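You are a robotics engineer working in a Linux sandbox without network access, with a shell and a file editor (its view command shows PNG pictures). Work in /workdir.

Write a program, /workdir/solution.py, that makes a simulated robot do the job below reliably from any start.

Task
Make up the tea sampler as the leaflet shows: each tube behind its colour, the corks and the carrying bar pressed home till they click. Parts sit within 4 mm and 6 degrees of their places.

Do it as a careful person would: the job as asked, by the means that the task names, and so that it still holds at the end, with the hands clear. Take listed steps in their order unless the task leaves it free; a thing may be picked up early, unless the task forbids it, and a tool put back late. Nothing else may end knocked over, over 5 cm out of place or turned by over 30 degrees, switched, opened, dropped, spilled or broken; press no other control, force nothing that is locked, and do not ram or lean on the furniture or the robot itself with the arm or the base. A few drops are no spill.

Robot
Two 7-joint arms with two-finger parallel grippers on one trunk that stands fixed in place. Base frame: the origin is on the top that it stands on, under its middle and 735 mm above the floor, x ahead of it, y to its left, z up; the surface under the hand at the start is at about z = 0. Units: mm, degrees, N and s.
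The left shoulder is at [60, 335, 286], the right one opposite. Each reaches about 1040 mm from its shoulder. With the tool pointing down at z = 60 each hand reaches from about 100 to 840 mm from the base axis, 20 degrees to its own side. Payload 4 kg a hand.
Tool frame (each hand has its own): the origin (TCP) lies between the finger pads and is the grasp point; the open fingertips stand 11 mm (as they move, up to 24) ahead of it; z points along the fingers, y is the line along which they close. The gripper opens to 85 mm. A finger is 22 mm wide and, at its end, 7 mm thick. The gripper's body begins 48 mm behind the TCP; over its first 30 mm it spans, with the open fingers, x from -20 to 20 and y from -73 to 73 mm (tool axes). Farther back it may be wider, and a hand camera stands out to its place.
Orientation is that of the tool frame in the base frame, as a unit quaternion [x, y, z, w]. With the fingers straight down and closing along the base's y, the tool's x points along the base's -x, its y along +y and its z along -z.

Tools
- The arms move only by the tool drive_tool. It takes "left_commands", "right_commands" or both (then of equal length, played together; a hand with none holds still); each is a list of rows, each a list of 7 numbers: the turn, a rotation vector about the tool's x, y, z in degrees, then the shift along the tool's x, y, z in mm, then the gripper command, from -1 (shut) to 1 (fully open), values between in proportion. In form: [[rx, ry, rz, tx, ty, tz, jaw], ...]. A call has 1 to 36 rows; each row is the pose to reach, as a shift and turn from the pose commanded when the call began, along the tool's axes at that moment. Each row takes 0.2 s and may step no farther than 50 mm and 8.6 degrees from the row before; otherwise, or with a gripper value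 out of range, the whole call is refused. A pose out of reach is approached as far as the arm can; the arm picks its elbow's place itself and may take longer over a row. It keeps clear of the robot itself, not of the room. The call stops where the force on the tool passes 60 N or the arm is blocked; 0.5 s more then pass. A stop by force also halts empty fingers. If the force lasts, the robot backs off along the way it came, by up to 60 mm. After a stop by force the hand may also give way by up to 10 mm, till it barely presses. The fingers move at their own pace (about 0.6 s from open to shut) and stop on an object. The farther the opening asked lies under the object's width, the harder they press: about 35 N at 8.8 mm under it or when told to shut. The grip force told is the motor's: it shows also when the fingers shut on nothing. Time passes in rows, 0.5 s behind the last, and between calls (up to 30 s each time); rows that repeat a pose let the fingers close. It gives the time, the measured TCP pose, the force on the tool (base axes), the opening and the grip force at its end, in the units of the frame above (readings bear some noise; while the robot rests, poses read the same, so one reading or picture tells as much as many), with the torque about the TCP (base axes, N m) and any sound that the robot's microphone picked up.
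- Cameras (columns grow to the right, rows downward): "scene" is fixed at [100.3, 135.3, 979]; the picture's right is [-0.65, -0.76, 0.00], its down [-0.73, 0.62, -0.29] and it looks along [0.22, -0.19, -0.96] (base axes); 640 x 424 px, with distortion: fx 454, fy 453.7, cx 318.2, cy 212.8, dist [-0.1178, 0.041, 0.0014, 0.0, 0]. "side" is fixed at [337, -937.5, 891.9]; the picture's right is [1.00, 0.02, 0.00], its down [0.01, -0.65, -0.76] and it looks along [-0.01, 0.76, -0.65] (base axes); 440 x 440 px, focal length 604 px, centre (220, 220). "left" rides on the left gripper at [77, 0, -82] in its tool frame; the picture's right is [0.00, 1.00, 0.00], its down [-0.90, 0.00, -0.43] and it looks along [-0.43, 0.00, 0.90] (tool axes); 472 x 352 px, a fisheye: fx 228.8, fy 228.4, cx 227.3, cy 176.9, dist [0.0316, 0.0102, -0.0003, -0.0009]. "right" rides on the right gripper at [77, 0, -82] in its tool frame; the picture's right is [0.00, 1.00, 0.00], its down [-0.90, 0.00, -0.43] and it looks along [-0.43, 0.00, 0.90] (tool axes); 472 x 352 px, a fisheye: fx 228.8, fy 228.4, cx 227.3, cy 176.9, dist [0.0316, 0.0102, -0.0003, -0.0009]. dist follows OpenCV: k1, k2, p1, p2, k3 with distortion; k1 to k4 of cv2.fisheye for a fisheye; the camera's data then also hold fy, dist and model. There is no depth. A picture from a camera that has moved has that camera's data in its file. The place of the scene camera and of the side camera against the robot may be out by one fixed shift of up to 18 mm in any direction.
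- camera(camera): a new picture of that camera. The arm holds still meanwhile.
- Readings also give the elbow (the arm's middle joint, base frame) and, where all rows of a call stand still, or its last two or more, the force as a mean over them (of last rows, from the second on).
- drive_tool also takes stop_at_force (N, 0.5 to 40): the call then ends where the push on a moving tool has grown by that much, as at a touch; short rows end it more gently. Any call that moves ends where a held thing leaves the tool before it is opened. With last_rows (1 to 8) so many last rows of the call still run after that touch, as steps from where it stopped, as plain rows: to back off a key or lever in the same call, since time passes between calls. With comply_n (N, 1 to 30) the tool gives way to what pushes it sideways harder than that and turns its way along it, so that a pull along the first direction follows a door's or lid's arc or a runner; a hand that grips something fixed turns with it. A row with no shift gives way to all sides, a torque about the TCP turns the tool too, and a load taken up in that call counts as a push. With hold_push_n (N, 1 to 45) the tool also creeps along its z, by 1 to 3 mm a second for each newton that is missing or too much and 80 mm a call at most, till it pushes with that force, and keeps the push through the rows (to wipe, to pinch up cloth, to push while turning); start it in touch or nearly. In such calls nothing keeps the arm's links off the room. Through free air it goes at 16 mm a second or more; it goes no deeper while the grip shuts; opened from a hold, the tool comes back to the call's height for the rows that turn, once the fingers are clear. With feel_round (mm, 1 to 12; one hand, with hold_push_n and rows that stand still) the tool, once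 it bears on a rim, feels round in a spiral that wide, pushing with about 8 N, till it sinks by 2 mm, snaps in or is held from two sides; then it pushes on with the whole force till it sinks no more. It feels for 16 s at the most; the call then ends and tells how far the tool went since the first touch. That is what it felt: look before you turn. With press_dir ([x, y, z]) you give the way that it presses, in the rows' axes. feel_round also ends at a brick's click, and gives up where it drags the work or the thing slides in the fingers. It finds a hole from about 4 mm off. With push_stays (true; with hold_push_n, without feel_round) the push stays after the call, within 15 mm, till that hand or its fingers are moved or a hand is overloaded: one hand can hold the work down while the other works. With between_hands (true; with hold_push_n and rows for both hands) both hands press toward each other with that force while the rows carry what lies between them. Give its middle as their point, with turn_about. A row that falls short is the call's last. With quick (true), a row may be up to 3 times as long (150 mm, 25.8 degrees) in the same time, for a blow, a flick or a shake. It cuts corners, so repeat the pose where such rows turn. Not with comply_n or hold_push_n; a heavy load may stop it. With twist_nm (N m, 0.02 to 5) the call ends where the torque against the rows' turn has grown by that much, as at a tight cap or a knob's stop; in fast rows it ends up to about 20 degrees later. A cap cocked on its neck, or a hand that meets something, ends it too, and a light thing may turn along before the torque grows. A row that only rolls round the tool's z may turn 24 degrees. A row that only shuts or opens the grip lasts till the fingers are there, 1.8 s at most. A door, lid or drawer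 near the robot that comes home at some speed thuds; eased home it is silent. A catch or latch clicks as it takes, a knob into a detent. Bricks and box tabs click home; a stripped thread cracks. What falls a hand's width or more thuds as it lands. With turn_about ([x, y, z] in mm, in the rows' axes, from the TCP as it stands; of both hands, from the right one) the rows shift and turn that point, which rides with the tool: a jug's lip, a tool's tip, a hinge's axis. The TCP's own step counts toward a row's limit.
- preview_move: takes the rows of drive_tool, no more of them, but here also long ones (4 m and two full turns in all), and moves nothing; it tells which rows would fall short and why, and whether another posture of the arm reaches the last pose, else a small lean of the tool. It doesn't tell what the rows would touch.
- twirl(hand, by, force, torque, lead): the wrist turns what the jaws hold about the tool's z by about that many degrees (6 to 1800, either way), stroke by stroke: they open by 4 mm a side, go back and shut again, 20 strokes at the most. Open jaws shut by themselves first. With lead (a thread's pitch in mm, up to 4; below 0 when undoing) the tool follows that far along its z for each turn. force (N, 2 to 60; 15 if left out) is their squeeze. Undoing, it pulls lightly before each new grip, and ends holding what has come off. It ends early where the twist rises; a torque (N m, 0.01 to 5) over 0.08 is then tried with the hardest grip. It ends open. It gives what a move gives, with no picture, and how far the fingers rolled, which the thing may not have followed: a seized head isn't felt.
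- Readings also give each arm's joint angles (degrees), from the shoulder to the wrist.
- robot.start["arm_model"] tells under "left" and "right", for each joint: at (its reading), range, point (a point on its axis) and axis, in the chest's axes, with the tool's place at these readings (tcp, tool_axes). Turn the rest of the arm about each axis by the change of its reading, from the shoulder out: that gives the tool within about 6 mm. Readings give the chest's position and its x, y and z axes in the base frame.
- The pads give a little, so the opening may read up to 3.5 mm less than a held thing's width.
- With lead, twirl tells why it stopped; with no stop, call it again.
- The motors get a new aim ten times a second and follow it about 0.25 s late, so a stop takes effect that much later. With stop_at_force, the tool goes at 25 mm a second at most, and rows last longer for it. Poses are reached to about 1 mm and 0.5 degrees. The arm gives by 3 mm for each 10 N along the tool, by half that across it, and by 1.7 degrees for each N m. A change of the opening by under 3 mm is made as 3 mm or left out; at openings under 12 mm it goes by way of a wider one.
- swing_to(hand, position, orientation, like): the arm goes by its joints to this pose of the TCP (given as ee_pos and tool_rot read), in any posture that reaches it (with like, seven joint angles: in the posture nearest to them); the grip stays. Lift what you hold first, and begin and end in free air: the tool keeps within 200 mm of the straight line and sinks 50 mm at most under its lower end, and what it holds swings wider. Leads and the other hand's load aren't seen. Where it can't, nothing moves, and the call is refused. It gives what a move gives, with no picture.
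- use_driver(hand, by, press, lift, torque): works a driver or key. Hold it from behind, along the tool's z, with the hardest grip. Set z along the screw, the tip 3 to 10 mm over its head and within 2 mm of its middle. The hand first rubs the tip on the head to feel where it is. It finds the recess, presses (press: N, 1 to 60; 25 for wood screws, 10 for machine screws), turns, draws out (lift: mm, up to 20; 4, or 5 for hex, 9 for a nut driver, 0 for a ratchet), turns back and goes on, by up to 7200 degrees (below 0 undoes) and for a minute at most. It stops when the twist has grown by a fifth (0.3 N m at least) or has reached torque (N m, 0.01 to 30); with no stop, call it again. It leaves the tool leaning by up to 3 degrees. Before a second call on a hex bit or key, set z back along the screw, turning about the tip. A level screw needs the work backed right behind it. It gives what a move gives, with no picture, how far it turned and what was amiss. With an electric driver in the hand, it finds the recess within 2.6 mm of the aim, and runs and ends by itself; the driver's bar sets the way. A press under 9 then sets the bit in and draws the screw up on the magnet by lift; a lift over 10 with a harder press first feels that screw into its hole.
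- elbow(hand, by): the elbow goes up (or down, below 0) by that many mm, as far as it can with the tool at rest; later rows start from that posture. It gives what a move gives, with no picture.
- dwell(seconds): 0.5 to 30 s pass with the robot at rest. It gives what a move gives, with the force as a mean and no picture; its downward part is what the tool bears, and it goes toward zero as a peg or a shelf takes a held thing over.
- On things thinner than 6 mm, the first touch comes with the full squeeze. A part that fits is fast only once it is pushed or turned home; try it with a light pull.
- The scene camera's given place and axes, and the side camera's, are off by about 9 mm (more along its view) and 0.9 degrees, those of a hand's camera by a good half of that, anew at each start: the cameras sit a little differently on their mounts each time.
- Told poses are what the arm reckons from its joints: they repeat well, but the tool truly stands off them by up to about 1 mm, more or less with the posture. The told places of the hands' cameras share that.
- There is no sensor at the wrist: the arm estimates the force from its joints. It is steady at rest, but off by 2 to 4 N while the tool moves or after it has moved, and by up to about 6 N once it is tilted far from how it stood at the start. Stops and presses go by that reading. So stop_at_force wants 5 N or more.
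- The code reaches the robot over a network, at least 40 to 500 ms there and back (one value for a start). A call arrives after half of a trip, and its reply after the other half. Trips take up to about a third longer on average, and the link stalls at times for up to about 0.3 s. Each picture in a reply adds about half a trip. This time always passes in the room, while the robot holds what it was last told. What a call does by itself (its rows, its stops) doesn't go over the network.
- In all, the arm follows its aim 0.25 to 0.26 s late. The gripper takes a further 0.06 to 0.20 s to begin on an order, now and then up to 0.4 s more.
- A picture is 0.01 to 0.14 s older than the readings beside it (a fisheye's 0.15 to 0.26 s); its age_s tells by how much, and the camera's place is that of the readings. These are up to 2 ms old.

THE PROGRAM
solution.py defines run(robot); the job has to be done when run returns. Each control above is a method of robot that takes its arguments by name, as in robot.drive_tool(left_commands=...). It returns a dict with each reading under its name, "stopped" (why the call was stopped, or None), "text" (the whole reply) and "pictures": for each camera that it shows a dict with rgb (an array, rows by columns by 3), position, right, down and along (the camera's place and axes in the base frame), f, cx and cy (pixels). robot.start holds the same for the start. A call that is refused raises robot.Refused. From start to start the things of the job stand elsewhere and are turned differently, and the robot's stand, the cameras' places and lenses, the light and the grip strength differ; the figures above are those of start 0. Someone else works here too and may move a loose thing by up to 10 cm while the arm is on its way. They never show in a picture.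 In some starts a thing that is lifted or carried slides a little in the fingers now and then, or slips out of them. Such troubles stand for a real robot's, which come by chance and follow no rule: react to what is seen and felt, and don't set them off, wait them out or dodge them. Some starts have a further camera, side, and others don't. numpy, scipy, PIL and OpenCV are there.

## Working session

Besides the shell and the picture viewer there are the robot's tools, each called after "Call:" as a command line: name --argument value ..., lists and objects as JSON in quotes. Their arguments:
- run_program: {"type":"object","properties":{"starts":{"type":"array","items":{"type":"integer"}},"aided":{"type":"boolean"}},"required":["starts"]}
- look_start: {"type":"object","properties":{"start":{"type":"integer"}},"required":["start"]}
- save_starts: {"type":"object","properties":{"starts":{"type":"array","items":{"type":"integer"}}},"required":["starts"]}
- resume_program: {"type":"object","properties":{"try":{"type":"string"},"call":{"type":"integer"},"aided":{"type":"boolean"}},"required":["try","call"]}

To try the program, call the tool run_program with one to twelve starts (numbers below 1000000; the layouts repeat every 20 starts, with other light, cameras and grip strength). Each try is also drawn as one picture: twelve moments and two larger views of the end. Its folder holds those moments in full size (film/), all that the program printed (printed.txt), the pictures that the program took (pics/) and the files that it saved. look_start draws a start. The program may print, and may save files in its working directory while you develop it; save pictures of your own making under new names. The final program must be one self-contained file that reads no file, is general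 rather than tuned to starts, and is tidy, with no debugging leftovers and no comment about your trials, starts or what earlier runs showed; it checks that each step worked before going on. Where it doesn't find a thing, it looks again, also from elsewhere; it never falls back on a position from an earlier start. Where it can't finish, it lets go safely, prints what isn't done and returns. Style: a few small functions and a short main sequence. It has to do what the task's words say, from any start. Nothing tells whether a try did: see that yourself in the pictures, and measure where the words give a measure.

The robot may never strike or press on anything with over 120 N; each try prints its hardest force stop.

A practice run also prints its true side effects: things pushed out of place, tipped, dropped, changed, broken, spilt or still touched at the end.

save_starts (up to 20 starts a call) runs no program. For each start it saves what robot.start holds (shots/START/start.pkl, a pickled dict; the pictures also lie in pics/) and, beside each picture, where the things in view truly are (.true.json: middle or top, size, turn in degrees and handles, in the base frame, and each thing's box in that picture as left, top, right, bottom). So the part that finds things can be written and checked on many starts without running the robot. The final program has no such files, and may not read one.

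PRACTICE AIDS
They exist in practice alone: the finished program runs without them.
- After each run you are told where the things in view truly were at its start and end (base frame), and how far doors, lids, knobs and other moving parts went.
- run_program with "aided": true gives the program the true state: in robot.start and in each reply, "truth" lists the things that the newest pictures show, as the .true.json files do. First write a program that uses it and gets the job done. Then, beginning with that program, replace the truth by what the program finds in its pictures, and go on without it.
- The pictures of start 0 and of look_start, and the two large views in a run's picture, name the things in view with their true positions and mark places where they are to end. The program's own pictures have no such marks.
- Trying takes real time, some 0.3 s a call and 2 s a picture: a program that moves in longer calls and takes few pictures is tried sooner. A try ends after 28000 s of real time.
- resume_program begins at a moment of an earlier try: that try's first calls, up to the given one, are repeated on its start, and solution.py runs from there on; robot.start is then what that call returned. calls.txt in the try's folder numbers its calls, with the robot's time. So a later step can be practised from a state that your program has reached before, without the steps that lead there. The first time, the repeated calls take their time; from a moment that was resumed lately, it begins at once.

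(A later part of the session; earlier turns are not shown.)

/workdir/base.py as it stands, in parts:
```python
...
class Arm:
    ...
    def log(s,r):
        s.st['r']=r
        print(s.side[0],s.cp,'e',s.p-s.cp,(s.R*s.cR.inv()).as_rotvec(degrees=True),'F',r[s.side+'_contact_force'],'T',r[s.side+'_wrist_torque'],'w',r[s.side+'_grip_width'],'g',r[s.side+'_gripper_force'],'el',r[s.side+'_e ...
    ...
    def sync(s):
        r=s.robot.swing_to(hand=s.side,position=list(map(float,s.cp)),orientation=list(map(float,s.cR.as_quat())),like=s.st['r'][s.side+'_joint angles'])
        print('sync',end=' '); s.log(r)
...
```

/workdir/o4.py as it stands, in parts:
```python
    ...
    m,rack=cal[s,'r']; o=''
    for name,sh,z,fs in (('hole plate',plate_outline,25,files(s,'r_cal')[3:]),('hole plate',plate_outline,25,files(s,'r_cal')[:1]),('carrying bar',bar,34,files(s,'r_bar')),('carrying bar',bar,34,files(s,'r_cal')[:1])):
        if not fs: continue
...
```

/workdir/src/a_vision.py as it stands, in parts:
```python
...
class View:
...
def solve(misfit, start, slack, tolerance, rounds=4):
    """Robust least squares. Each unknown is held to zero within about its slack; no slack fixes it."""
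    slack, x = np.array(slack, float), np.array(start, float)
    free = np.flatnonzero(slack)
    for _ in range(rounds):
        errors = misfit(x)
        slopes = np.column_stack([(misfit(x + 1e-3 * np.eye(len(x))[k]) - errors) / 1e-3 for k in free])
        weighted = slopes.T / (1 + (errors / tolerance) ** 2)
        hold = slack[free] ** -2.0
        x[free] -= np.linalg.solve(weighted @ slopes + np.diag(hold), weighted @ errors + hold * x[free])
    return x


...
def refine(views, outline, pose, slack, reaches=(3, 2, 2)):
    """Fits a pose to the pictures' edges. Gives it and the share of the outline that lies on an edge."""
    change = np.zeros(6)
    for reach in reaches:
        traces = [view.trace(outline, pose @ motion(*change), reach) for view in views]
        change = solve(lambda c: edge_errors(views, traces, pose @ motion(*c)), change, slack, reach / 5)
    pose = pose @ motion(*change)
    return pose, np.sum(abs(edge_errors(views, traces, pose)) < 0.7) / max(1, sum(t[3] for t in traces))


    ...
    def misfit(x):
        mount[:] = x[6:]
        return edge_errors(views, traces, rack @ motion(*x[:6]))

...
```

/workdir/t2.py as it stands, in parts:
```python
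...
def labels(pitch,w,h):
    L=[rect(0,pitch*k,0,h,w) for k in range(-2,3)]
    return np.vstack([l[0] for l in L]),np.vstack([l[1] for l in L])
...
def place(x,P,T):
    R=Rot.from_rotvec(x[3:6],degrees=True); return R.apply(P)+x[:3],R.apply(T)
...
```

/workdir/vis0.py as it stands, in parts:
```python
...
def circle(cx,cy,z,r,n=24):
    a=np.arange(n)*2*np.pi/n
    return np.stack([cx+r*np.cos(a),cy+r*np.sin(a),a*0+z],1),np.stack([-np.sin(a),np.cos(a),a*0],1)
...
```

```bash
cd /workdir && cat > src/main.py <<'E'
"""Makes up the tea sampler: hole plate, five tubes, five corks, carrying bar.

Parts are found by matching their outlines to the edges in the hand cameras' pictures. Each
camera is first calibrated on the rack's colour labels. Units are mm, degrees and N.
"""
from collections import namedtuple

import cv2
import numpy as np
from scipy import ndimage
from scipy.optimize import linear_sum_assignment
from scipy.spatial.transform import Rotation

# The kit. A part's frame lies in the middle of its top, with y along its length; the rack's
# lies in its middle pocket, with the labels toward -x.
BOARD_Z, RACK_Z, POST_TOP_Z = 9.0, 33.0, 149.0
SLOTS = 43.0 * np.arange(-2, 3)
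POST_Y, LABEL_X = 118.0, -39.0
FINGER_REACH = 23.0     # the fingertips stand this far beyond the TCP
CLEAR_Z = 200.0         # an empty hand passes over everything at this height


class Unfinished(Exception):
    """The job can't go on."""


class Slipped(Exception):
    """The part has left the fingers."""


# ---------------------------------------------------------------- poses (4 x 4 matrices)

def motion(x=0.0, y=0.0, z=0.0, rx=0.0, ry=0.0, rz=0.0):
    pose = np.eye(4)
    pose[:3, :3] = Rotation.from_rotvec([rx, ry, rz], degrees=True).as_matrix()
    pose[:3, 3] = x, y, z
    return pose


def carry(pose, points):
    return np.asarray(points) @ pose[:3, :3].T + pose[:3, 3]


def between(a, b):
    return np.linalg.inv(a) @ b


def heading(pose):
    return np.degrees(np.arctan2(-pose[0, 1], pose[1, 1]))


def level(pose, z, x=0.0, y=0.0, turn=0.0):
    """An upright pose at height z, shifted and turned in the plane of the given one."""
    return motion(*pose[:2, 3], z, rz=heading(pose)) @ motion(x, y, rz=turn)


def apart(a, b):
    return np.linalg.norm(a[:2, 3] - b[:2, 3])


# ---------------------------------------------------------------- outlines: rows of point and direction

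def line(a, b, gap):
    a, b = np.array(a, float), np.array(b, float)
    length = np.linalg.norm(b - a)
    count = max(3, int(length / gap))
    along = (np.arange(count)[:, None] + 1) / (count + 1)
    return np.hstack([a + along * (b - a), np.tile((b - a) / length, (count, 1))])


def box(x, y, z, width, length, gap_across, gap_along):
    corners = [(x + i * width / 2, y + j * length / 2, z) for i, j in ((1, 1), (-1, 1), (-1, -1), (1, -1))]
    return np.vstack([line(corners[k - 1], corners[k], gap_across if k % 2 else gap_along) for k in range(4)])


def ring(y, z, radius, count):
    a = np.arange(count) * 2 * np.pi / count
    return np.column_stack([radius * np.cos(a), y + radius * np.sin(a), 0 * a + z, -np.sin(a), np.cos(a), 0 * a])


def labels_outline(eye):
    return np.vstack([box(LABEL_X, y, 0, 14.4, 34.4, 3, 3) for y in SLOTS])


def plate_outline(eye):
    return np.vstack([box(0, 0, 0, 44, 260, 6, 6)] + [ring(y, 0, 13.3, 28) for y in SLOTS]
                     + [ring(y, 0, 4.5, 10) for y in (-POST_Y, POST_Y)])


def tube_outline(eye):
    """The two edges of the colour band, as far as they face the eye; from right above, the rim too."""
    band = np.vstack([ring(0, z, 12.7, 40) for z in (-24, -42)])
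    facing = ((eye[:2] - band[:, :2]) * band[:, :2]).sum(1) > 0
    return band[facing] if facing.any() else np.vstack([band, ring(0, 0, 12.3, 40)])


def cork_outline(eye):
    return ring(0, -1, 12.9, 36)


def bar_outline(eye):
    return box(0, 0, -1.2, 17, 260, 1.5, 6)


# width: between the fingers. depth: from top to foot. grip: TCP above the top. rest_z and seat_z: the
# top's height as laid out and when home. entry_z: where the foot meets its place. area: where
# to look first, from the rack.
Part = namedtuple("Part", "name outline long clicks width depth grip rest_z entry_z seat_z area")
PLATE = Part("hole plate", plate_outline, True, False, 44, 8, 9, 25, POST_TOP_Z, 75, (-110, 0))
TUBE = Part("tube", tube_outline, False, False, 25, 95, 1, 104, 75, 122, (-80, 260))
CORK = Part("cork", cork_outline, False, True, 27, 26, 10, 35, 122, 136, (-80, -265))
BAR = Part("carrying bar", bar_outline, True, True, 18, 17, 9, 34, POST_TOP_Z, 155.5, (-170, 0))


# ---------------------------------------------------------------- seeing

def camera_pose(picture):
    pose = motion(*picture["position"])
    pose[:3, :3] = Rotation.from_matrix(np.column_stack([picture[k] for k in ("right", "down", "along")])).as_matrix()
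    return pose


class View:
    """A picture from a hand's camera, with the hand's pose and opening at that moment."""

    def __init__(self, picture, hand):
        self.lens, self.rgb = picture, picture["rgb"].astype(np.float32)
        self.camera, self.mount, self.opening = hand.camera, hand.mount, hand.width
        self.hand = camera_pose(picture) @ np.linalg.inv(hand.camera)
        self.hand[:3, 3] = hand.pose[:3, 3]

    @property
    def pose(self):
        return self.hand @ self.camera @ motion(*self.mount)

    def project(self, points):
        q = carry(np.linalg.inv(self.pose), points)
        off_axis = np.hypot(q[..., 0], q[..., 1]) + 1e-9
        angle = np.arctan2(off_axis, q[..., 2])
        gain = angle * np.polyval([*self.lens["dist"][::-1], 1], angle ** 2) / off_axis
        return np.stack([self.lens["cx"] + self.lens["f"] * gain * q[..., 0],
                         self.lens["cy"] + self.lens["fy"] * gain * q[..., 1]], -1)

    def visible(self, points):
        """Which points lie in the picture and not behind the gripper."""
        pixels = self.project(points)
        seen = np.all((pixels > 5) & (pixels < np.array(self.rgb.shape[1::-1]) - 6), -1)
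        seen &= np.linalg.norm(pixels - [self.lens["cx"], self.lens["cy"]], axis=-1) < 1.04 * self.lens["f"]
        eye = between(self.hand, self.pose)[:3, 3]
        rays = carry(np.linalg.inv(self.hand), points) - eye
        for x in (-12, 0, 12):
            share = (x - eye[0]) / np.maximum(rays[..., 0], 1e-6)
            aside = abs(eye[1] + share * rays[..., 1]) - self.opening / 2
            up = eye[2] + share * rays[..., 2] + 25.5 - 12 * (self.opening / 85) ** 2
            finger = (up > 0) & (aside > -1) & (aside < 11 + 1.2 * np.maximum(up - 20, 0))
            seen &= ~((share < 1) & (finger | (up > 72)))
        return seen

    def colours(self, pixels):
        return np.stack([ndimage.map_coordinates(self.rgb[..., c], [pixels[..., 1], pixels[..., 0]], order=1)
                         for c in range(3)], -1)

    def edge_field(self, grid):
        """Edges on a grid of points, as complex numbers: twice their direction, and of size 1 if clear."""
        flat = cv2.remap(np.log(self.rgb + 25), self.project(grid).astype(np.float32), None, cv2.INTER_LINEAR)
        flat = cv2.GaussianBlur(flat, None, 0.8)
        slope = np.gradient(flat, axis=0) + 1j * np.gradient(flat, axis=1)
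        return self.visible(grid) * (slope ** 2).sum(-1) / ((abs(slope) ** 2).sum(-1) + 0.025 ** 2)

    def trace(self, outline, pose, reach):
        """Outline points with an edge within reach, its pixels and normals, and how many were tried."""
        rows = outline(between(pose, self.pose)[:3, 3])
        rows = rows[self.visible(carry(pose, rows[:, :3]))]
        pixels = self.project(carry(pose, rows[:, :3]))
        along = self.project(carry(pose, rows[:, :3] + 0.1 * rows[:, 3:])) - pixels
        along /= np.linalg.norm(along, axis=1, keepdims=True) + 1e-12
        normal = along[:, ::-1] * [1, -1]
        steps = np.arange(-reach - 1, reach + 1.1, 0.5)
        across = pixels[:, None] + normal[:, None] * steps[:, None]
        profile = np.log(sum(self.colours(across + k * along[:, None]) for k in (-1, 0, 1)) / 3 + 60)
        slope = np.linalg.norm(ndimage.gaussian_filter1d(profile, 1.2, 1, order=1, mode="nearest"), axis=2)
        peak = np.argmax(slope[:, 2:-2], 1) + 2
        a, b, c = (slope[np.arange(len(peak)), peak + k] for k in (-1, 0, 1))
        offset = steps[peak] + 0.25 * (a - c) / np.minimum(a - 2 * b + c, -1e-9)
        found = (b >= a) & (b >= c) & (b > 0.01)
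        return rows[found, :3], (pixels + normal * offset[:, None])[found], normal[found], len(rows)


def search(views, outline, around, span, turns=(0,), count=1, cell=1.0):
    """The best places for an outline within span (x, y) of a pose and level with it, with scores."""
    rows = outline(np.array([0.0, 0.0, 1e4]))
    half = int(np.linalg.norm(rows[:, :2], axis=1).max() / cell) + 2
    xs, ys = (cell * np.arange(-int(s / cell) - half, int(s / cell) + half + 1) for s in span)
    grid = np.stack(np.meshgrid(xs, ys, [0.0], indexing="ij"), -1)[:, :, 0]
    scores = np.zeros((len(turns), len(xs), len(ys)), np.float32)
    for z in np.unique(rows[:, 2]):
        field = sum(view.edge_field(carry(around, grid + [0, 0, z])) for view in views) / len(views)
        layer = rows[rows[:, 2] == z]
        for score, turn in zip(scores, turns):
            spin = np.exp(1j * np.radians(turn))
            spots = (layer[:, 0] + 1j * layer[:, 1]) * spin / cell + half * (1 + 1j)
            kernel = np.zeros((2 * half + 1,) * 2, complex)
            np.add.at(kernel, (np.rint(spots.real).astype(int), np.rint(spots.imag).astype(int)),
                      -((layer[:, 3] + 1j * layer[:, 4]) * spin) ** 2 / len(rows))
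            for side in (np.real, np.imag):
                score += cv2.filter2D(np.float32(side(field)), -1, np.float32(side(kernel)))
    scores, grid = scores[:, half:-half, half:-half], grid[half:-half, half:-half]
    places = []
    for _ in range(count):
        k, i, j = np.unravel_index(np.argmax(scores), scores.shape)
        places.append((around @ motion(*grid[i, j], rz=turns[k]), float(scores[k, i, j])))
        scores[:, np.linalg.norm(grid - grid[i, j], axis=-1) < 22] = -1
    return places


def solve(misfit, start, slack, tolerance):
    """Robust least squares. Each unknown is held to zero within about its slack; no slack fixes it."""
    slack, x = np.array(slack, float), np.array(start, float)
    free = np.flatnonzero(slack)
    hold = slack[free] ** -2.0
    for _ in range(4):
        errors = misfit(x)
        slopes = np.column_stack([(misfit(x + 1e-3 * np.eye(len(x))[k]) - errors) / 1e-3 for k in free])
        weighted = slopes.T / (1 + (errors / tolerance) ** 2)
        x[free] -= np.linalg.solve(weighted @ slopes + np.diag(hold), weighted @ errors + hold * x[free])
    return x


def edge_errors(views, traces, pose):
    return np.concatenate([((view.project(carry(pose, points)) - pixels) * normals).sum(1)
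                           for view, (points, pixels, normals, _) in zip(views, traces)])


def refine(views, outline, pose, slack, reaches=(3, 2, 2)):
    """Fits a pose to the pictures' edges. Gives it and the share of the outline that lies on an edge."""
    change = np.zeros(6)
    for reach in reaches:
        traces = [view.trace(outline, pose @ motion(*change), reach) for view in views]
        change = solve(lambda c: edge_errors(views, traces, pose @ motion(*c)), change, slack, reach / 5)
    pose = pose @ motion(*change)
    return pose, np.sum(abs(edge_errors(views, traces, pose)) < 0.7) / max(20, sum(t[3] for t in traces))
E
cat > off.py <<'E'
import pickle,glob,sys,time,os,types
exec(open('/workdir/src/main.py').read())
np.set_printoptions(precision=2,suppress=True,linewidth=170)
FLIP=motion(ry=180)
CAM=FLIP@motion(77,0,-82); CAM[:3,:3]=FLIP[:3,:3]@Rotation.from_matrix(np.array([[0,1,0],[-.902,0,-.4317],[-.4317,0,.902]]).T).as_matrix()
def load(f,mount,w=85):
    d=pickle.load(open(f,'rb'))
    h=types.SimpleNamespace(camera=d.get('camera',CAM),mount=mount if mount is not None else d['mount'],width=d.get('width',w),pose=motion(*d['p']))
    v=View(d['pic'],h); v.d=d; v.f=f
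    return v
def save(f,im): cv2.imwrite(f,np.clip(im,0,255).astype(np.uint8)[:,:,::-1])
STARTS=[0,1,2,3,5,8,10,16]
def files(s,pat): return sorted(glob.glob(f'/workdir/runs/008_start{s}/*{pat}.pkl'))
def truth(s): return pickle.load(open(f'/workdir/runs/008_start{s}/start.pkl','rb'))['truth']
def get(T,name,near=None):
    c=[t for t in T if t['name']==name]
    if not c: return None
    return min(c,key=lambda t:np.linalg.norm(np.array(t['centre'])-near)) if near is not None else c[0]
def draw(v,items,sc=3):
    im=cv2.resize(v.rgb,None,fx=sc,fy=sc,interpolation=cv2.INTER_CUBIC)
    for outline,pose in items:
        rows=outline(carry(np.linalg.inv(pose),v.pose[:3,3]))
        for u in (v.project(carry(pose,rows[:,:3]))+.5)*sc-.5: cv2.circle(im,(int(round(u[0])),int(round(u[1]))),1,(0,255,255),-1)
    return im
def xyz(p): return np.r_[p[:3,3],heading(p)]
def six(p): return np.r_[p[:3,3],Rotation.from_matrix(p[:3,:3]).as_rotvec(degrees=True)]
E
cat > o7.py <<'E'
from off import *
from collections import defaultdict
cal=pickle.load(open('cal.pkl','rb'))
R=defaultdict(list)
names=['green','yellow','red','blue','white']
for s in (0,1,2,3,10,16):
  for h,seq in (('l',[(TUBE,c+' tea tube') for c in names]),('r',[(PLATE,'hole plate')]+[(CORK,'cork')]*5+[(BAR,'carrying bar')])):
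    m,rack=cal[s,h]
    for k,(part,name) in enumerate(seq):
        V={tag:load(files(s,f'{h}_{tag}')[k],m,part.width+(18 if tag in('hover','done') else 0)) for tag in ('hover','grip','lift','over','done')}
        t=get(V['hover'].d['truth'],name,V['hover'].d['p']); p0=motion(*t['centre'][:2],part.rest_z,rz=t['yaw']%180-90 if part.long else 0)
        p,sc=search([V['hover']],part.outline,p0,(12,12),(-2,-1,0,1,2) if part.long else (0,))[0]
        p,su=refine([V['hover']],part.outline,p,[5,5,0,0,0,2*part.long]); R[part.name,'1hover'].append([*six(between(p0,p)),sc,su])
        f,sc=search([V['hover']],part.outline,p0@motion(30,30),(12,12),(-2,-1,0,1,2) if part.long else (0,))[0]
        R[part.name,'1false'].append([*np.zeros(6),sc,refine([V['hover']],part.outline,f,[5,5,0,0,0,2*part.long])[1]])
        g,su=refine([V['grip']],part.outline,p,[2,2 if part is not BAR else 0,0,0,0,2*part.long]); R[part.name,'2grip'].append([*six(between(p,g)),0,su])
        G=between(V['grip'].hand,g)
        for tag in ('lift','over'):
            e=V[tag].hand@G
            q,su=refine([V[tag]],part.outline,e,[2,2 if part is not BAR else 0,2,1*part.long,0,1*part.long]); R[part.name,'3'+tag].append([*six(between(e,q)),0,su])
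            r,su=refine([V[tag]],labels_outline,rack,[3,3,0,0,0,.2]); R[part.name,'4rack'+tag].append([*six(between(rack,r)),search([V[tag]],labels_outline,rack,(6,6))[0][1],su])
        y=0 if part.long else (SLOTS[::-1][k] if part is TUBE else SLOTS[k-1]); e=level(rack,part.seat_z,0,y)
        q,su=refine([V['done']],part.outline,e,[2,2,0,0,0,1*part.long]); R[part.name,'5done'].append([*six(between(e,q)),0,su])
        if k and not part.long:
            vp=load(files(s,f'{h}_done')[k-1],m,45); q,su=refine([vp],part.outline,e,[2,2,0,0,0,0]); R[part.name,'6empty'].append([*six(between(e,q)),0,su])
for k in sorted(R):
    a=np.array(R[k]); print(k[0][:5],k[1].ljust(9),a[:,:6].mean(0)[[0,1,2,3,5]],a[:,:6].std(0)[[0,1,2,3,5]],'score %.2f-%.2f sup %.2f-%.2f'%(a[:,6].min(),a[:,6].max(),a[:,7].min(),a[:,7].max()))
E
python3 o7.py
```

```text
carry 1false    [0. 0. 0. 0. 0.] [0. 0. 0. 0. 0.] score 0.27-0.30 sup 0.22-0.38
carry 1hover    [-0.33  0.48  0.    0.   -0.11] [0.45 0.7  0.   0.   0.26] score 0.73-0.77 sup 0.55-0.62
carry 2grip     [ 0.34 -0.    0.    0.   -0.05] [0.51 0.   0.   0.   0.12] score 0.00-0.00 sup 0.38-0.53
carry 3lift     [ 0.09 -0.    1.93  0.05  0.12] [0.32 0.   0.58 0.13 0.12] score 0.00-0.00 sup 0.84-0.90
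carry 3over     [0.08 0.   1.62 0.1  0.11] [0.31 0.   0.5  0.12 0.15] score 0.00-0.00 sup 0.56-0.78
carry 4racklift [ 0.32 -0.03  0.    0.   -0.01] [0.41 0.6  0.   0.   0.05] score 0.92-0.94 sup 0.97-1.00
carry 4rackover [ 0.2  -0.08  0.    0.   -0.02] [0.18 0.18 0.   0.   0.03] score 0.72-0.82 sup 0.98-1.00
carry 5done     [-0.03  1.4   0.    0.    0.02] [0.46 0.63 0.   0.   0.13] score 0.00-0.00 sup 0.54-0.57
cork 1false    [0. 0. 0. 0. 0.] [0. 0. 0. 0. 0.] score 0.09-0.31 sup 0.11-0.42
cork 1hover    [-0.27 -0.08  0.    0.    0.  ] [0.43 0.79 0.   0.   0.  ] score 0.51-0.81 sup 0.58-0.83
cork 2grip     [ 0.11 -0.43  0.    0.    0.  ] [0.55 0.39 0.   0.   0.  ] score 0.00-0.00 sup 0.48-0.74
cork 3lift     [-0.01 -0.22 -0.34  0.    0.  ] [0.16 0.4  0.37 0.   0.  ] score 0.00-0.00 sup 0.53-0.79
cork 3over     [ 0.03 -1.06 -0.8  -0.   -0.  ] [0.29 0.51 0.39 0.   0.  ] score 0.00-0.00 sup 0.46-0.82
cork 4racklift [ 0.06 -0.06  0.    0.   -0.  ] [0.57 0.21 0.   0.   0.  ] score 0.00-0.36 sup 0.00-1.00
cork 4rackover [ 0.14 -0.03  0.    0.   -0.01] [0.31 0.2  0.   0.   0.04] score 0.33-0.94 sup 0.75-1.00
cork 5done     [0.83 0.14 0.   0.   0.  ] [0.55 0.44 0.   0.   0.  ] score 0.00-0.00 sup 0.67-1.00
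cork 6empty    [ 0.23 -0.17  0.    0.    0.  ] [0.81 0.85 0.   0.   0.  ] score 0.00-0.00 sup 0.14-0.47
hole  1false    [0. 0. 0. 0. 0.] [0. 0. 0. 0. 0.] score 0.10-0.19 sup 0.18-0.32
hole  1hover    [0.11 0.33 0.   0.   0.02] [0.4  0.75 0.   0.   0.27] score 0.78-0.83 sup 0.61-0.85
hole  2grip     [ 0.09 -0.24  0.    0.    0.03] [0.47 0.28 0.   0.   0.08] score 0.00-0.00 sup 0.53-0.75
hole  3lift     [ 0.01 -0.28 -0.67 -0.03 -0.06] [0.07 0.32 0.45 0.19 0.09] score 0.00-0.00 sup 0.75-0.86
hole  3over     [ 0.01 -0.41 -0.82 -0.07 -0.07] [0.07 0.29 0.37 0.18 0.07] score 0.00-0.00 sup 0.69-0.81
hole  4racklift [0.29 0.   0.   0.   0.01] [0.27 0.54 0.   0.   0.03] score 0.67-0.88 sup 0.83-1.00
hole  4rackover [-0.28 -0.73  0.    0.    0.07] [2.   0.74 0.   0.   0.05] score 0.21-0.39 sup 0.15-0.44
hole  5done     [0.31 0.11 0.   0.   0.05] [0.5  0.4  0.   0.   0.08] score 0.00-0.00 sup 0.69-0.83
tube 1false    [0. 0. 0. 0. 0.] [0. 0. 0. 0. 0.] score 0.08-0.16 sup 0.11-0.50
tube 1hover    [ 0.45 -0.24  0.    0.    0.  ] [0.79 0.47 0.   0.   0.  ] score 0.42-0.62 sup 0.58-0.91
tube 2grip     [ 0.11 -0.16  0.    0.    0.  ] [0.48 0.25 0.   0.   0.  ] score 0.00-0.00 sup 0.58-0.97
tube 3lift     [-0.06 -0.    0.01  0.    0.  ] [0.07 0.14 0.19 0.   0.  ] score 0.00-0.00 sup 0.58-0.97
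tube 3over     [ 0.11 -0.16  0.27  0.   -0.  ] [0.13 0.16 0.21 0.   0.  ] score 0.00-0.00 sup 0.58-0.91
tube 4racklift [-0.4   0.16  0.    0.   -0.  ] [1.54 0.47 0.   0.   0.01] score 0.00-0.40 sup 0.00-1.00
tube 4rackover [0.1  0.06 0.   0.   0.03] [0.57 0.46 0.   0.   0.04] score 0.43-0.94 sup 0.75-0.99
tube 5done     [ 0.6  -0.21  0.    0.    0.  ] [0.82 0.62 0.   0.   0.  ] score 0.00-0.00 sup 0.39-0.92
tube 6empty    [ 0.62 -1.3   0.    0.    0.  ] [0.68 0.42 0.   0.   0.  ] score 0.00-0.00 sup 0.53-0.68
```

```bash
cd /workdir && cat > o8.py <<'E'
from off import *
cal=pickle.load(open('cal.pkl','rb'))
# bar ends and sides, per view
for s in (0,1,2,3,10,16):
    m,rack=cal[s,'r']; o=''
    t=get(truth(s),'carrying bar'); p0=motion(*t['centre'][:2],34,rz=heading(rack))
    for f,w in ((files(s,'r_bar')[0],85),(files(s,'r_hover')[-1],34),(files(s,'r_cal')[0],85)):
        v=load(f,m,w); e=[]
        for a,b,sl in (((-6,130,-1.2),(6,130,-1.2),1),((-6,-130,-1.2),(6,-130,-1.2),1),((9,-120,-1.2),(9,120,-1.2),0),((-9,-120,-1.2),(-9,120,-1.2),0)):
            q,su=refine([v],lambda eye:line(a,b,1 if sl else 5),p0,np.eye(6)[sl]*9); e.append(between(p0,q)[sl,3] if su>.2 else np.nan)
        o+=str(np.array(e))
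    print(s,o)
def tint(rgb): 
    l=np.log(rgb+12); return l-l.mean(-1,keepdims=True)
def label_tints(v,rack): return np.array([np.median(tint(v.colours(v.project(carry(rack,box(LABEL_X,y,0,7,24,2,2)[:,:3])))),0) for y in SLOTS])
def band_tints(v,pose):
    eye=between(pose,v.pose)[:3,3]
    P=np.vstack([ring(0,z,12.7,40)[:,:3] for z in (-29,-33,-37)])
    P=P[P[:,:2]@eye[:2]>0.75*12.7*np.linalg.norm(eye[:2])]
    return tint(v.colours(v.project(carry(pose,P))))
names=['green','yellow','red','blue','white'][::-1]
for s in STARTS:
    m,rack=cal[s,'l']; v=load(files(s,'l_stand')[0],m); L=label_tints(load(files(s,'l_cal')[0],m),rack)
    TT=np.array([get(truth(s),c+' tea tube')['centre'][:2] for c in names])
    c=search([v],tube_outline,level(rack,104,-80,260),(150,140),count=7)
    print(s,' '.join(f"{int(sc*100)}/{np.linalg.norm(TT-p[:2,3],axis=1).min():.1f}" for p,sc in c),end='  ')
    D=np.array([np.median(np.linalg.norm(band_tints(v,motion(*t,104))[:,None]-L,axis=2),0) for t in TT])
    print(np.diag(D),(D+9*np.eye(5)).min(1))
    if s not in (5,8):
        vs=[load(f,m,45) for f in files(s,'l_done')][::-1]
        print('    done',np.array([np.median(np.linalg.norm(band_tints(vs[k],level(rack,122,0,SLOTS[k]))-L[k],axis=1)) for k in range(5)]),'empty',np.array([np.median(np.linalg.norm(band_tints(vs[k+1],level(rack,122,0,SLOTS[k]))-L[k],axis=1)) for k in range(4)]))
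E
python3 o8.py
```

```text
0 [-0.1   1.6  -1.39  0.13][  nan  0.96 -0.35  0.31][ 1.27  1.43 -0.55  0.56]
1 [-1.08  0.13 -1.31  0.32][ nan 0.42 0.08 0.58][-1.71 -0.66 -0.54  0.61]
2 [-0.02  0.76 -1.78 -0.25][  nan  1.39 -0.31 -0.18][-0.86 -0.1  -0.31  0.75]
3 [-1.07  0.1  -1.3   0.25][  nan -0.83  0.11  0.32][-0.38 -0.74 -0.72  0.36]
10 [-0.21 -0.45 -1.53  0.12][  nan  0.5  -0.56 -0.39][-0.3   0.49 -0.52  0.71]
16 [-0.12  0.8  -2.47 -0.91][  nan  0.15 -0.5  -0.22][ 0.27  0.66 -1.57 -0.41]
0 69/1.0 67/4.9 56/1.4 48/1.2 41/1.7 32/25.6 32/54.8  [0.07 0.14 0.44 0.12 0.22] [0.44 0.51 0.31 0.8  0.34]
    done [0.51 0.17 0.1  0.1  0.06] empty [0.49 1.2  0.38 0.43]
1 67/5.2 65/0.6 60/0.4 48/0.4 38/0.4 31/63.2 29/49.8  [0.07 0.19 0.12 0.12 0.18] [0.44 0.57 0.58 0.8  0.43]
    done [0.62 0.2  0.06 0.08 0.04] empty [0.47 1.32 0.34 0.5 ]
2 68/0.4 67/4.4 58/0.5 44/0.7 39/0.9 30/25.3 27/26.4  [0.08 0.13 0.42 0.14 0.21] [0.45 0.5  0.36 0.83 0.44]
    done [0.38 0.13 0.11 0.11 0.09] empty [0.55 1.22 0.38 0.4 ]
3 70/4.0 66/1.7 58/1.2 48/0.6 42/2.4 36/82.5 34/71.3  [0.07 0.19 0.33 0.15 0.24] [0.43 0.5  0.45 0.79 0.33]
    done [0.29 0.23 0.13 0.11 0.1 ] empty [0.48 1.21 0.38 0.45]
5 65/3.4 65/0.5 53/0.7 44/1.1 38/0.3 33/61.5 29/24.4  [0.08 0.14 0.47 0.17 0.26] [0.44 0.47 0.28 0.82 0.33]
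8 67/1.0 65/3.8 59/1.2 44/1.0 42/1.3 30/56.6 29/26.3  [0.07 0.23 0.42 0.15 0.24] [0.43 0.53 0.37 0.82 0.4 ]
10 71/0.4 65/4.3 62/0.7 45/1.0 41/1.0 30/54.8 29/48.1  [0.07 0.08 0.4  0.13 0.22] [0.44 0.57 0.34 0.83 0.38]
    done [0.26 0.12 0.06 0.11 0.08] empty [0.39 1.14 0.37 0.48]
16 67/4.8 64/1.7 58/1.9 46/1.4 41/2.8 35/55.8 28/49.4  [0.06 0.07 0.28 0.13 0.2 ] [0.44 0.56 0.43 0.8  0.42]
    done [0.35 0.09 0.08 0.14 0.05] empty [0.35 1.19 0.36 0.5 ]
```

```bash
cd /workdir && python3 - <<'E'
s=open('src/main.py').read()
s=s.replace('''class Unfinished(Exception):
    """The job can't go on."""


class Slipped(Exception):
    """The part has left the fingers."""
''','''class Setback(Exception):
    """A step didn't work."""
''')
s=s.replace("box(0, 0, -1.2, 17, 260, 1.5, 6)","box(0, 0, -1.2, 17.8, 259.2, 1.5, 6)")
a=s.index("# width: between the fingers"); b=s.index("# ---------------------------------------------------------------- seeing")
s=s[:a]+'''# match: the least score that counts as seen. width: between the fingers. depth: from top to foot.
# grip: the TCP above the top. rest_z, seat_z: the top as laid out and when home. entry_z: where
# the foot meets its place. area: where to look for it first, from the rack.
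Part = namedtuple("Part", "name outline match long clicks width depth grip rest_z entry_z seat_z area")
PLATE = Part("hole plate", plate_outline, 0.5, True, False, 44, 8, 9, 25, POST_TOP_Z, 75, (-110, 0))
TUBE = Part("tube", tube_outline, 0.3, False, False, 25, 95, 1, 104, 75, 122, (-80, 260))
CORK = Part("cork", cork_outline, 0.42, False, True, 27, 26, 10, 35, 122, 136, (-80, -265))
BAR = Part("carrying bar", bar_outline, 0.55, True, True, 18, 17, 9, 34, POST_TOP_Z, 155.5, (-170, 0))


'''+s[b:]
a=s.index("def refine(")
s=s[:a]+'''def refine(views, outline, pose, slack):
    """Fits a pose to the pictures' edges; slack is along and about its own axes."""
    change = np.zeros(6)
    for reach in (3, 2, 2):
        traces = [view.trace(outline, pose @ motion(*change), reach) for view in views]
        change = solve(lambda c: edge_errors(views, traces, pose @ motion(*c)), change, slack, reach / 5)
    return pose @ motion(*change)


def locate(views, outline, around, span, slack, turns=(0,), lifts=(0,), cell=1.0):
    """The outline's exact pose near a guess, and its score."""
    places = [search(views, outline, around @ motion(z=lift), span, turns, cell=cell)[0] for lift in lifts]
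    pose, score = max(places, key=lambda place: place[1])
    return refine(views, outline, pose, slack), score


def tints(view, points):
    """Colours apart from their brightness."""
    logs = np.log(view.colours(view.project(points)) + 12)
    return logs - logs.mean(-1, keepdims=True)


def colour_gaps(view, tube, label_tints):
    """How far a tube's band is from each label's colour."""
    eye = between(tube, view.pose)[:2, 3]
    band = np.vstack([ring(0, z, 12.7, 40)[:, :3] for z in (-29, -33, -37)])
    band = band[band[:, :2] @ eye > 0.7 * 12.7 * np.linalg.norm(eye)]
    return np.percentile(np.linalg.norm(tints(view, carry(tube, band))[:, None] - label_tints, axis=2), 35, axis=0)


# ---------------------------------------------------------------- moving

class Hand:
    """One arm. Its poses are upright: z up, the fingers closing along y, the camera toward -x."""

    TOOL = motion(ry=180)

    def __init__(self, robot, side, turn):
        self.robot, self.side, self.turn = robot, side, turn
        self.reply = robot.start
        self.aim, self.adrift, self.opening = self.pose, False, 85.0
        self.camera = between(self.pose, camera_pose(robot.start["pictures"][side]))
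        self.mount = np.zeros(6)
        self.rack = self.label_tints = self.held_width = self.taken_at = None
        self.clicked = False

    @property
    def pose(self):
        tool = motion(*self.reply[self.side + "_ee_pos"])
        tool[:3, :3] = Rotation.from_quat(self.reply[self.side + "_tool_rot"]).as_matrix()
        return tool @ self.TOOL

    @property
    def width(self):
        return self.reply[self.side + "_grip_width"]

    def call(self, control, **arguments):
        try:
            return getattr(self.robot, control)(**arguments)
        except self.robot.Refused as refusal:
            raise Setback(f"{control} was refused: {refusal}")

    def look(self):
        return View(self.call("camera", camera=self.side)["pictures"][self.side], self)

    def move(self, goal=None, opening=None, step=40.0, rest=1, **guard):
        """Goes straight to a pose. With a guard it may end at a touch; else it has to arrive."""
        goal = self.aim if goal is None else goal
        if opening is not None:
            self.opening, self.held_width = opening, None
        change = between(self.aim @ self.TOOL, goal @ self.TOOL)
        way = np.r_[Rotation.from_matrix(change[:3, :3]).as_rotvec(degrees=True), change[:3, 3]]
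        count = int(np.ceil(max(1, np.linalg.norm(way[:3]) / 7.5, np.linalg.norm(way[3:]) / step)))
        rows = [[*(way * min(1, k / count)).tolist(), self.opening / 42.5 - 1] for k in range(1, count + rest + 1)]
        self.reply = self.call("drive_tool", **{self.side + "_commands": rows}, **guard)
        self.clicked |= any(word in self.reply["text"].partition("heard:")[2] for word in ("snap", "click"))
        stopped = self.reply["stopped"]
        short = not guard and not self.adrift and np.linalg.norm((self.pose - goal)[:3, 3]) > 8
        self.aim = goal
        if stopped or short or "hold_push_n" in guard:
            self.aim, self.adrift = self.pose, True
        if self.held_width and (self.width < self.held_width - 3 or "left the tool" in (stopped or "")):
            self.held_width = None
            raise Setback("it slipped from the fingers")
        if not guard and (stopped or short):
            raise Setback(stopped or f"the {self.side} arm fell short")

    def rise(self, z):
        """Goes straight up. After a touch the arm's own aim is uncertain, so it is set anew up there."""
        if self.aim[2, 3] < z - 1:
            self.move(motion(z=z + 12 * self.adrift - self.aim[2, 3]) @ self.aim)
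        if self.adrift:
            goal = level(self.aim, max(z, self.pose[2, 3]))
            tool = goal @ self.TOOL
            self.reply = self.call("swing_to", hand=self.side, position=tool[:3, 3].tolist(),
                                   orientation=Rotation.from_matrix(tool[:3, :3]).as_quat().tolist(),
                                   like=list(self.reply[self.side + "_joint angles"]))
            self.aim, self.adrift = goal, False

    def travel(self, goal, opening=None, clear=CLEAR_Z):
        """Goes to a pose by way of a height that is clear of the kit."""
        self.rise(clear)
        self.move(motion(z=max(0, clear - goal[2, 3])) @ goal, opening)
        if goal[2, 3] < clear:
            self.move(goal)

    def raise_elbow(self):
        self.reply = self.call("elbow", hand=self.side, by=150)

    def park(self):
        self.travel(level(self.rack, 300, -50, 300 * np.sign(self.turn)))
        self.raise_elbow()


# ---------------------------------------------------------------- finding things

def sight_rack(view, around, span):
    """The rack's rough pose, or None."""
    rack, score = locate([view], labels_outline, level(around, RACK_Z), span, [9, 9, 0, 0, 0, 3],
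                         turns=range(-45, 46, 3), cell=2.0)
    return rack if score > 0.76 else None


def find_rack(left, right):
    """Looks at the pictures from the start, then from further places."""
    ahead = motion(400)
    for hand in (left, right):
        rack = sight_rack(View(hand.robot.start["pictures"][hand.side], hand), ahead, (250, 350))
        if rack is not None:
            return rack
    for x, y in ((330, 130), (250, 200), (420, 200)):
        for hand in (left, right):
            hand.travel(motion(x, y * np.sign(hand.turn), 360), clear=300)
        for hand in (left, right):
            rack = sight_rack(hand.look(), ahead, (250, 350))
            if rack is not None:
                return rack
    raise Setback("the rack can't be seen")


def calibrate(hand):
    """Fits the camera's mount and the rack's pose to views of the labels from several sides."""
    views, racks, s = [], [], np.sign(hand.turn)
    for x, y, z, turn in ((-20, 40, 280, 0), (-30, 110, 200, 0), (-30, -70, 200, 0), (-30, 0, 200, -45),
                          (-30, 0, 200, 45), (-10, 0, 200, 90), (-105, 0, 200, 90)):
        hand.travel(level(hand.rack, z, x, s * y, s * turn), opening=85)
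        view = hand.look()
        rack, score = locate([view], labels_outline, hand.rack, (30, 30), [9, 9, 9, 1, 1, 3],
                             turns=(-2, 0, 2), lifts=(-12, -4, 4, 12), cell=1.5)
        if score < 0.76:
            return False
        views.append(view)
        racks.append(rack)

    def misfit(x):
        hand.mount[:] = x[6:]
        return edge_errors(views, traces, hand.rack @ motion(*x[:6]))

    x = np.r_[np.zeros(6), hand.mount]
    for tolerance in (20, 1, 0.4):
        traces = [view.trace(labels_outline, rack, 2) for view, rack in zip(views, racks)]
        x = solve(misfit, x, [50, 50, 0, 0, 0, 10, 10, 10, 10, 1, 1, 1], tolerance)
        racks = [hand.rack @ motion(*x[:6])] * len(views)
    fits = np.mean(abs(misfit(x)) < 1) > 0.8
    hand.rack = racks[0]
    hand.label_tints = np.array([np.median([tints(view, carry(hand.rack, box(LABEL_X, y, 0, 7, 24, 2, 2)[:, :3]))
                                            for view in views], axis=(0, 1)) for y in SLOTS])
    return fits


def refind_rack(hand, clear=CLEAR_Z):
    for x, y in ((-60, 0), (20, 60), (-140, -60)):
        hand.travel(level(hand.rack, 300, x, y), clear=clear)
        rack = sight_rack(hand.look(), hand.rack, (150, 150))
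        if rack is not None:
            hand.rack = rack
            return
    raise Setback("the rack can't be seen")


def prepare(hand, rack):
    hand.rack = rack
    for _ in range(3):
        if calibrate(hand):
            return
        refind_rack(hand)
    raise Setback(f"the {hand.side} camera can't be calibrated")


def on_rack(pose, rack):
    x, y = between(rack, pose)[:2, 3]
    return abs(x + 8) < 45 and abs(y) < 140


def find(hand, part, attempt):
    """All loose parts of a kind, the clearest first. Each further attempt looks from elsewhere."""
    area = level(hand.rack, part.rest_z, *part.area)
    x, y, z = ((0, 0, 220), (-40, 60, 260), (20, -60, 260))[attempt % 3]
    views = []
    for turn in (0, hand.turn):
        hand.travel(level(area, z, x, y, turn), opening=85)
        views.append(hand.look())
    hand.raise_elbow()
    if part.long:
        places = search(views, part.outline, area, (130, 140), np.arange(-60, 61, 1.5), 4, cell=1.5)
    else:
        places = search(views, part.outline, area, (160, 170), count=12)
    return [pose for pose, score in places if score > 0.85 * part.match and not on_rack(pose, hand.rack)]


# ---------------------------------------------------------------- handling the parts

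def turned_for_room(hand, cork, others, attempt):
    """The cork's pose, turned so that the fingers miss the other corks and the camera the rack."""
    def room(turn):
        grasp = level(cork, 0, turn=turn + hand.turn)
        fingers = carry(grasp, [(x, y, 0) for x in (-8, 0, 8) for y in (-25, 25)])
        gaps = [np.linalg.norm(fingers[:, :2] - other[:2, 3], axis=1).min() - 20 for other in others]
        bulk = carry(between(hand.rack, grasp), [(-77, 0, 0), (0, -35, 0), (0, 35, 0)])
        gaps.append(np.hypot(bulk[:, 0], np.maximum(abs(bulk[:, 1]) - POST_Y, 0)).min() - 45)
        return min(8, *gaps) - abs(turn) / 60

    turns = sorted(range(-30, 181, 30), key=room, reverse=True)
    return cork @ motion(rz=turns[attempt % 3])


def grasp_of(hand, part, pose, above=0.0):
    return level(pose, max(pose[2, 3] + part.grip, BOARD_Z + FINGER_REACH) + above, turn=hand.turn)


def pick(hand, part, pose):
    """Looks closely, grips and lifts. Gives the part's pose in the hand."""
    views, opening = [], part.width + (9 if part is PLATE else 14)
    if part.long:
        hand.travel(level(pose, CLEAR_Z, 0, 30, hand.turn), opening=85)
        views.append(hand.look())
    hand.travel(grasp_of(hand, part, pose, above=40), opening)
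    views.append(hand.look())
    lifts, turns = ((0, -4, -8), (-2, -1, 0, 1, 2)) if part.long else ((0,), (0,))
    slack = [5, 5, 3, 1, 0.2, 2] if part.long else [5, 5, 0, 0, 0, 0]
    pose, score = locate(views[-1:], part.outline, pose, (10, 10), slack, turns, lifts)
    if score < part.match:
        raise Setback("it isn't where it was seen")
    pose = refine(views, part.outline, pose, slack)
    grasp = grasp_of(hand, part, pose)
    hand.move(grasp_of(hand, part, pose, above=26))
    hand.move(grasp, step=5, stop_at_force=8)
    if hand.pose[2, 3] > grasp[2, 3] + 4:
        raise Setback("a finger met something")
    held = between(hand.pose, pose)
    hand.move(opening=0)
    if not -4.5 < hand.width - part.width < 3:
        hand.move(opening=opening)
        raise Setback("the fingers missed it")
    hand.held_width, hand.taken_at = hand.width, grasp
    hand.move(motion(z=30) @ hand.aim, step=15)
    return motion(held[0, 3], 0, held[2, 3], rz=-hand.turn)


def carrying_height(part):
    return max(CLEAR_Z, POST_TOP_Z + 18 + part.depth + part.grip)


def see_held(view, part, held):
    """The part's pose in the hand, as it may have slid."""
    along = 3 if part is PLATE else 0
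    pose, _ = locate([view], part.outline, view.hand @ held, (2, 2 * along),
                     [1, along, 3, 2 * part.long, 0, part.long], lifts=range(2, -11, -2))
    return between(view.hand, pose)


def line_up(hand, part, held, slot):
    """Sees the part and the rack in one picture. Gives the hand's pose for the part at home."""
    clear = carrying_height(part)
    height = CLEAR_Z - 15 if part.long else part.entry_z + 20 + part.depth + part.grip
    for _ in range(2):
        spot = level(hand.rack, max(height, CLEAR_Z), -105 if part is PLATE else 0, slot, hand.turn)
        hand.travel(spot, clear=clear)
        view = hand.look()
        rack, score = locate([view], labels_outline, hand.rack, (6, 6), [3, 3, 0, 0, 0, 0.3])
        if score > 0.25:
            hand.rack = rack
            return level(rack, part.seat_z, 0, slot) @ np.linalg.inv(see_held(view, part, held))
        refind_rack(hand, clear)
    raise Setback("the rack isn't where it was")


def press(hand):
    """Pushes harder and harder till it clicks."""
    for force in (12, 18, 24, 30, 38):
        if not hand.clicked:
            hand.move(rest=5, hold_push_n=force)
    return hand.clicked


def lower(hand, part, home):
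    """Lowers the held part into its place, feeling for the hole if it lands on a rim."""
    def gap():
        return hand.pose[2, 3] - home[2, 3]

    hand.clicked = False
    start = motion(z=part.entry_z + 10 + part.depth - part.seat_z) @ home
    hand.move(motion(z=max(0, hand.aim[2, 3] - start[2, 3])) @ start)
    hand.move(start)
    hand.move(motion(z=-8) @ home, step=4, stop_at_force=8)
    for _ in range(2):
        if gap() > 3.5:
            hand.move(hold_push_n=10, feel_round=4)
    return gap() < 3.5 and (not part.clicks or press(hand))


def is_home(hand, part, slot):
    """Whether the part shows in its place, from above or else from a second side."""
    place = level(hand.rack, part.seat_z, 0, slot)
    for x, y in ((0, 0), (-15, -20 * np.sign(hand.turn))):
        hand.travel(level(place, CLEAR_Z + 30 * part.long, x, y, hand.turn))
        view = hand.look()
        pose, score = locate([view], part.outline, place, (2, 2), [1, 1, 0, 0, 0, 0])
        if part is TUBE:
            if colour_gaps(view, pose, hand.label_tints)[list(SLOTS).index(slot)] < 0.27:
                return True
        elif score > 0.9 * part.match:
            return True
    return False


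def put_back(hand, part):
    """Sets a part that is still held down where it was taken."""
    if hand.held_width:
        hand.travel(motion(z=30) @ hand.taken_at, clear=carrying_height(part))
        hand.move(motion(z=-3) @ hand.taken_at, step=4, stop_at_force=8)
        hand.move(opening=part.width + 12, rest=2)


def fit_one(hand, part, free, attempt):
    """Takes one part of a kind to one of the free slots, and gives that slot."""
    found = find(hand, part, attempt)
    if not found:
        raise Setback("none is in sight")
    pose = found[0]
    if part is CORK:
        pose = turned_for_room(hand, pose, found[1:5], attempt)
    held = pick(hand, part, pose)
    slot = free[0]
    if part is TUBE:
        view = hand.look()
        slot = SLOTS[np.argmin(colour_gaps(view, view.hand @ held, hand.label_tints))]
        if slot not in free:
            raise Setback("its colour's place is taken")
    if not any(lower(hand, part, line_up(hand, part, held, slot)) for _ in range(3)):
        raise Setback("it doesn't go home")
    hand.move(opening=part.width + 16, rest=2)
    if not is_home(hand, part, slot):
        raise Setback("it isn't in its place")
    return slot


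def fit_all(hand, part, slots):
    free, attempt = list(slots), 0
    while free:
        try:
            free.remove(fit_one(hand, part, free, attempt))
            attempt = 0
        except Setback as setback:
            print(f"{part.name}: {setback}")
            put_back(hand, part)
            attempt += 1
            if attempt == 6:
                raise


def run(robot):
    left, right = Hand(robot, "left", 90), Hand(robot, "right", -90)
    to_do = [(right, PLATE, [0]), (left, TUBE, SLOTS), (right, CORK, SLOTS), (right, BAR, [0])]
    try:
        left.rack = right.rack = find_rack(left, right)
        left.park()
        while to_do:
            hand, part, slots = to_do[0]
            if hand.label_tints is None:
                prepare(hand, right.rack)
            fit_all(hand, part, slots)
            to_do.pop(0)
            if not to_do or to_do[0][0] is not hand:
                hand.park()
        print("The tea sampler is made up.")
    except Setback as setback:
        print(f"Stopped ({setback}). Not done: {', '.join(part.name for _, part, _ in to_do)}.")
        for hand in (left, right):
            with suppress(Setback):
                hand.rise(300)
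'''
s=s.replace("from collections import namedtuple\n","from collections import namedtuple\nfrom contextlib import suppress\n").replace("from scipy.optimize import linear_sum_assignment\n","")
open('src/main.py','w').write(s)
E
cat > src/debug.py <<'E'


# ---- development logging (not part of the final program)
import pickle as _pk, inspect as _in, traceback as _tb
np.set_printoptions(precision=2,suppress=True,linewidth=200)
_log=open('log.txt','w'); _n=[0,0]; _truth=[None]
def _w(*a): print(*a,file=_log,flush=True)
def _six(p): return np.r_[p[:3,3],Rotation.from_matrix(p[:3,:3]).as_rotvec(degrees=True)]
def _who():
    return [f.function for f in _in.stack(0)[2:] if f.function not in('call','move','rise','travel','look','<genexpr>','_call','_look','_f')][0]
_c0=Hand.call
def _call(self,control,**a):
    _n[1]+=1
    r=_c0(self,control,**a); s=self.side
    if control=='camera':
        _truth[0]=r.get('truth'); return r
    extra=[l[:260] for l in r['text'].split('\n') if not l.startswith(('left','right','chest','time_s'))]
    g={k:v for k,v in a.items() if k in('stop_at_force','hold_push_n','feel_round')}
    _w(f"#{_n[1]} {r['time_s']} {s[0]} {_who()} {control if control!='drive_tool' else ''}",g or '',r[s+'_ee_pos'],'F',r[s+'_contact_force'],'w',r[s+'_grip_width'],r[s+'_gripper_force'],'el',np.round(r[s+'_elbow']).astype(int),extra or '')
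    return r
Hand.call=_call
_l0=Hand.look
def _look(self):
    v=_l0(self); _n[0]+=1; name=f'{_n[0]:03d}_{self.side[0]}_{_who()}'
    _pk.dump(dict(pic=v.lens,p=v.hand[:3,3],camera=self.camera,mount=self.mount.copy(),width=self.width,rack=self.rack,truth=_truth[0],tints=self.label_tints),open(name+'.pkl','wb'))
    _w(f'#{_n[1]} PIC',name); return v
Hand.look=_look
def _wrap(name,show):
    f0=globals()[name]
    def _f(*a,**k):
        r=f0(*a,**k); _w('   ',name,show(r,*a,**k)); return r
    globals()[name]=_f
def _near(p):
    c=[t for t in (_truth[0] or []) if 'board' not in t['name'] and 'leaflet' not in t['name']]
    if not c: return ''
    t=min(c,key=lambda t:np.linalg.norm(np.array([*t['centre'][:2],t['foot_top_z'][1]])-p[:3,3]))
    return f"TRUE {t['name']} d {p[:3,3]-np.array([*t['centre'][:2],t['foot_top_z'][1]])} yaw {t['yaw']} tilt {t['tilt']}"
_wrap('locate',lambda r,v,o,around,*a,**k:f"{o.__name__} {_six(r[0])} score {r[1]:.2f} d {_six(between(around,r[0]))} {_near(r[0]) if o is not labels_outline else ''}")
_wrap('search',lambda r,v,o,*a,**k:' '.join(f"({p[0,3]:.0f},{p[1,3]:.0f}):{s:.2f}" for p,s in r) if len(r)>1 else '')
_s1=search
def search(v,o,around,span,turns=(0,),count=1,cell=1.0):
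    return (_s1 if count>1 else _s1.__closure__[0].cell_contents)(v,o,around,span,turns,count,cell=cell)
_wrap('calibrate',lambda r,h:f"{r} rack {_six(h.rack)} mount {h.mount}")
_wrap('pick',lambda r,h,part,p:f"{part.name} held {_six(r)}")
_wrap('see_held',lambda r,v,part,held:f"{part.name} slid {_six(between(held,r))}")
_wrap('colour_gaps',lambda r,*a:f"{r}")
_wrap('lower',lambda r,h,part,home:f"{part.name} {r} off {(h.pose-home)[:3,3]} clicked {h.clicked}")
_wrap('is_home',lambda r,h,part,slot:f"{part.name} {slot} {r}")
_p0=print
def print(*a,**k):
    _p0(*a,**k)
    if 'file' not in k: _w('PRINT',*a)
_r0=run
def run(robot):
    _pk.dump(dict(robot.start),open('start.pkl','wb'))
    _r0(robot)
E
cat > build.sh <<'E'
#!/bin/bash
cd /workdir; if [ "$1" = final ]; then cp src/main.py solution.py; else cat src/main.py src/debug.py $2 > solution.py; fi; python3 -m py_compile solution.py
E
chmod +x build.sh; ./build.sh dev
cat > o9.py <<'E'
from off import *
for i in range(20):
    s=pickle.load(open(f'shots/{i}/start.pkl','rb')); robot=types.SimpleNamespace(start=s); o=''
    from truth import truth as tr
    rk=get(tr(i),'sampler rack')['centre']
    for side in ('left','right'):
        h=Hand(robot,side,90); v=View(s['pictures'][side],h)
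        p,sc=locate([v],labels_outline,motion(400,0,33),(250,350),[9,9,0,0,0,3],turns=range(-45,46,3),cell=2.)
        o+=f" {sc:.2f} {xyz(p)[[0,1,3]]-[rk[0]+8,rk[1],0]}".ljust(36)
    print(i,o)
E
python3 o9.py
```

```text
0  0.80 [ 3.25  3.63 -0.21]            0.88 [-0.97 -1.18  0.14]           
1  0.84 [ 7.81  8.76 -0.62]            0.87 [-0.88 -0.47  0.07]           
2  0.86 [-8.58  1.06  0.32]            0.86 [4.31 2.55 0.31]              
3  0.87 [ 0.25  5.66 -0.09]            0.89 [ 3.34 -1.17 -0.26]           
4  0.87 [-2.92  0.33 -0.21]            0.84 [ 2.03 -7.42  0.25]           
5  0.88 [-5.97 -3.75 -0.16]            0.86 [-0.62 -1.39 -0.43]           
6  0.85 [-8.74 -0.15  0.06]            0.87 [-2.47  9.55 -0.18]           
7  0.88 [ 3.31 -3.42  0.28]            0.84 [ 4.96  8.33 -1.05]           
8  0.88 [-4.46  0.58 -0.01]            0.89 [3.99 4.4  0.12]              
9  0.85 [ 6.64 -0.59  0.26]            0.88 [-9.75 -6.02  0.2 ]           
10  0.89 [-3.25  0.45  0.42]            0.88 [-3.02 -3.03  0.43]           
11  0.89 [-2.89 -2.92 -0.34]            0.87 [ 3.11 -5.5  -0.04]           
12  0.86 [-7.23 -3.43 -0.11]            0.86 [  1.06 -12.11  -0.09]        
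13  0.87 [1.43 5.43 0.43]               0.85 [-2.38  4.79 -0.38]           
14  0.88 [ 3.57 -0.13  0.19]            0.89 [ 3.31 -4.01 -0.2 ]           
15  0.88 [-7.33 -1.93 -0.18]            0.90 [-0.34  1.94 -0.27]           
16  0.82 [ 4.38 13.52  0.15]            0.87 [ 1.38  9.46 -0.34]           
17  0.86 [-3.5  -3.04  0.02]            0.58 [ -0.19 -43.28  -0.43]        
18  0.84 [-3.06  2.68 -0.77]            0.82 [ 9.23 -4.06 -0.27]           
19  0.88 [-0.43 -4.19 -0.37]            0.88 [-9.56 -1.03  0.09]           
```

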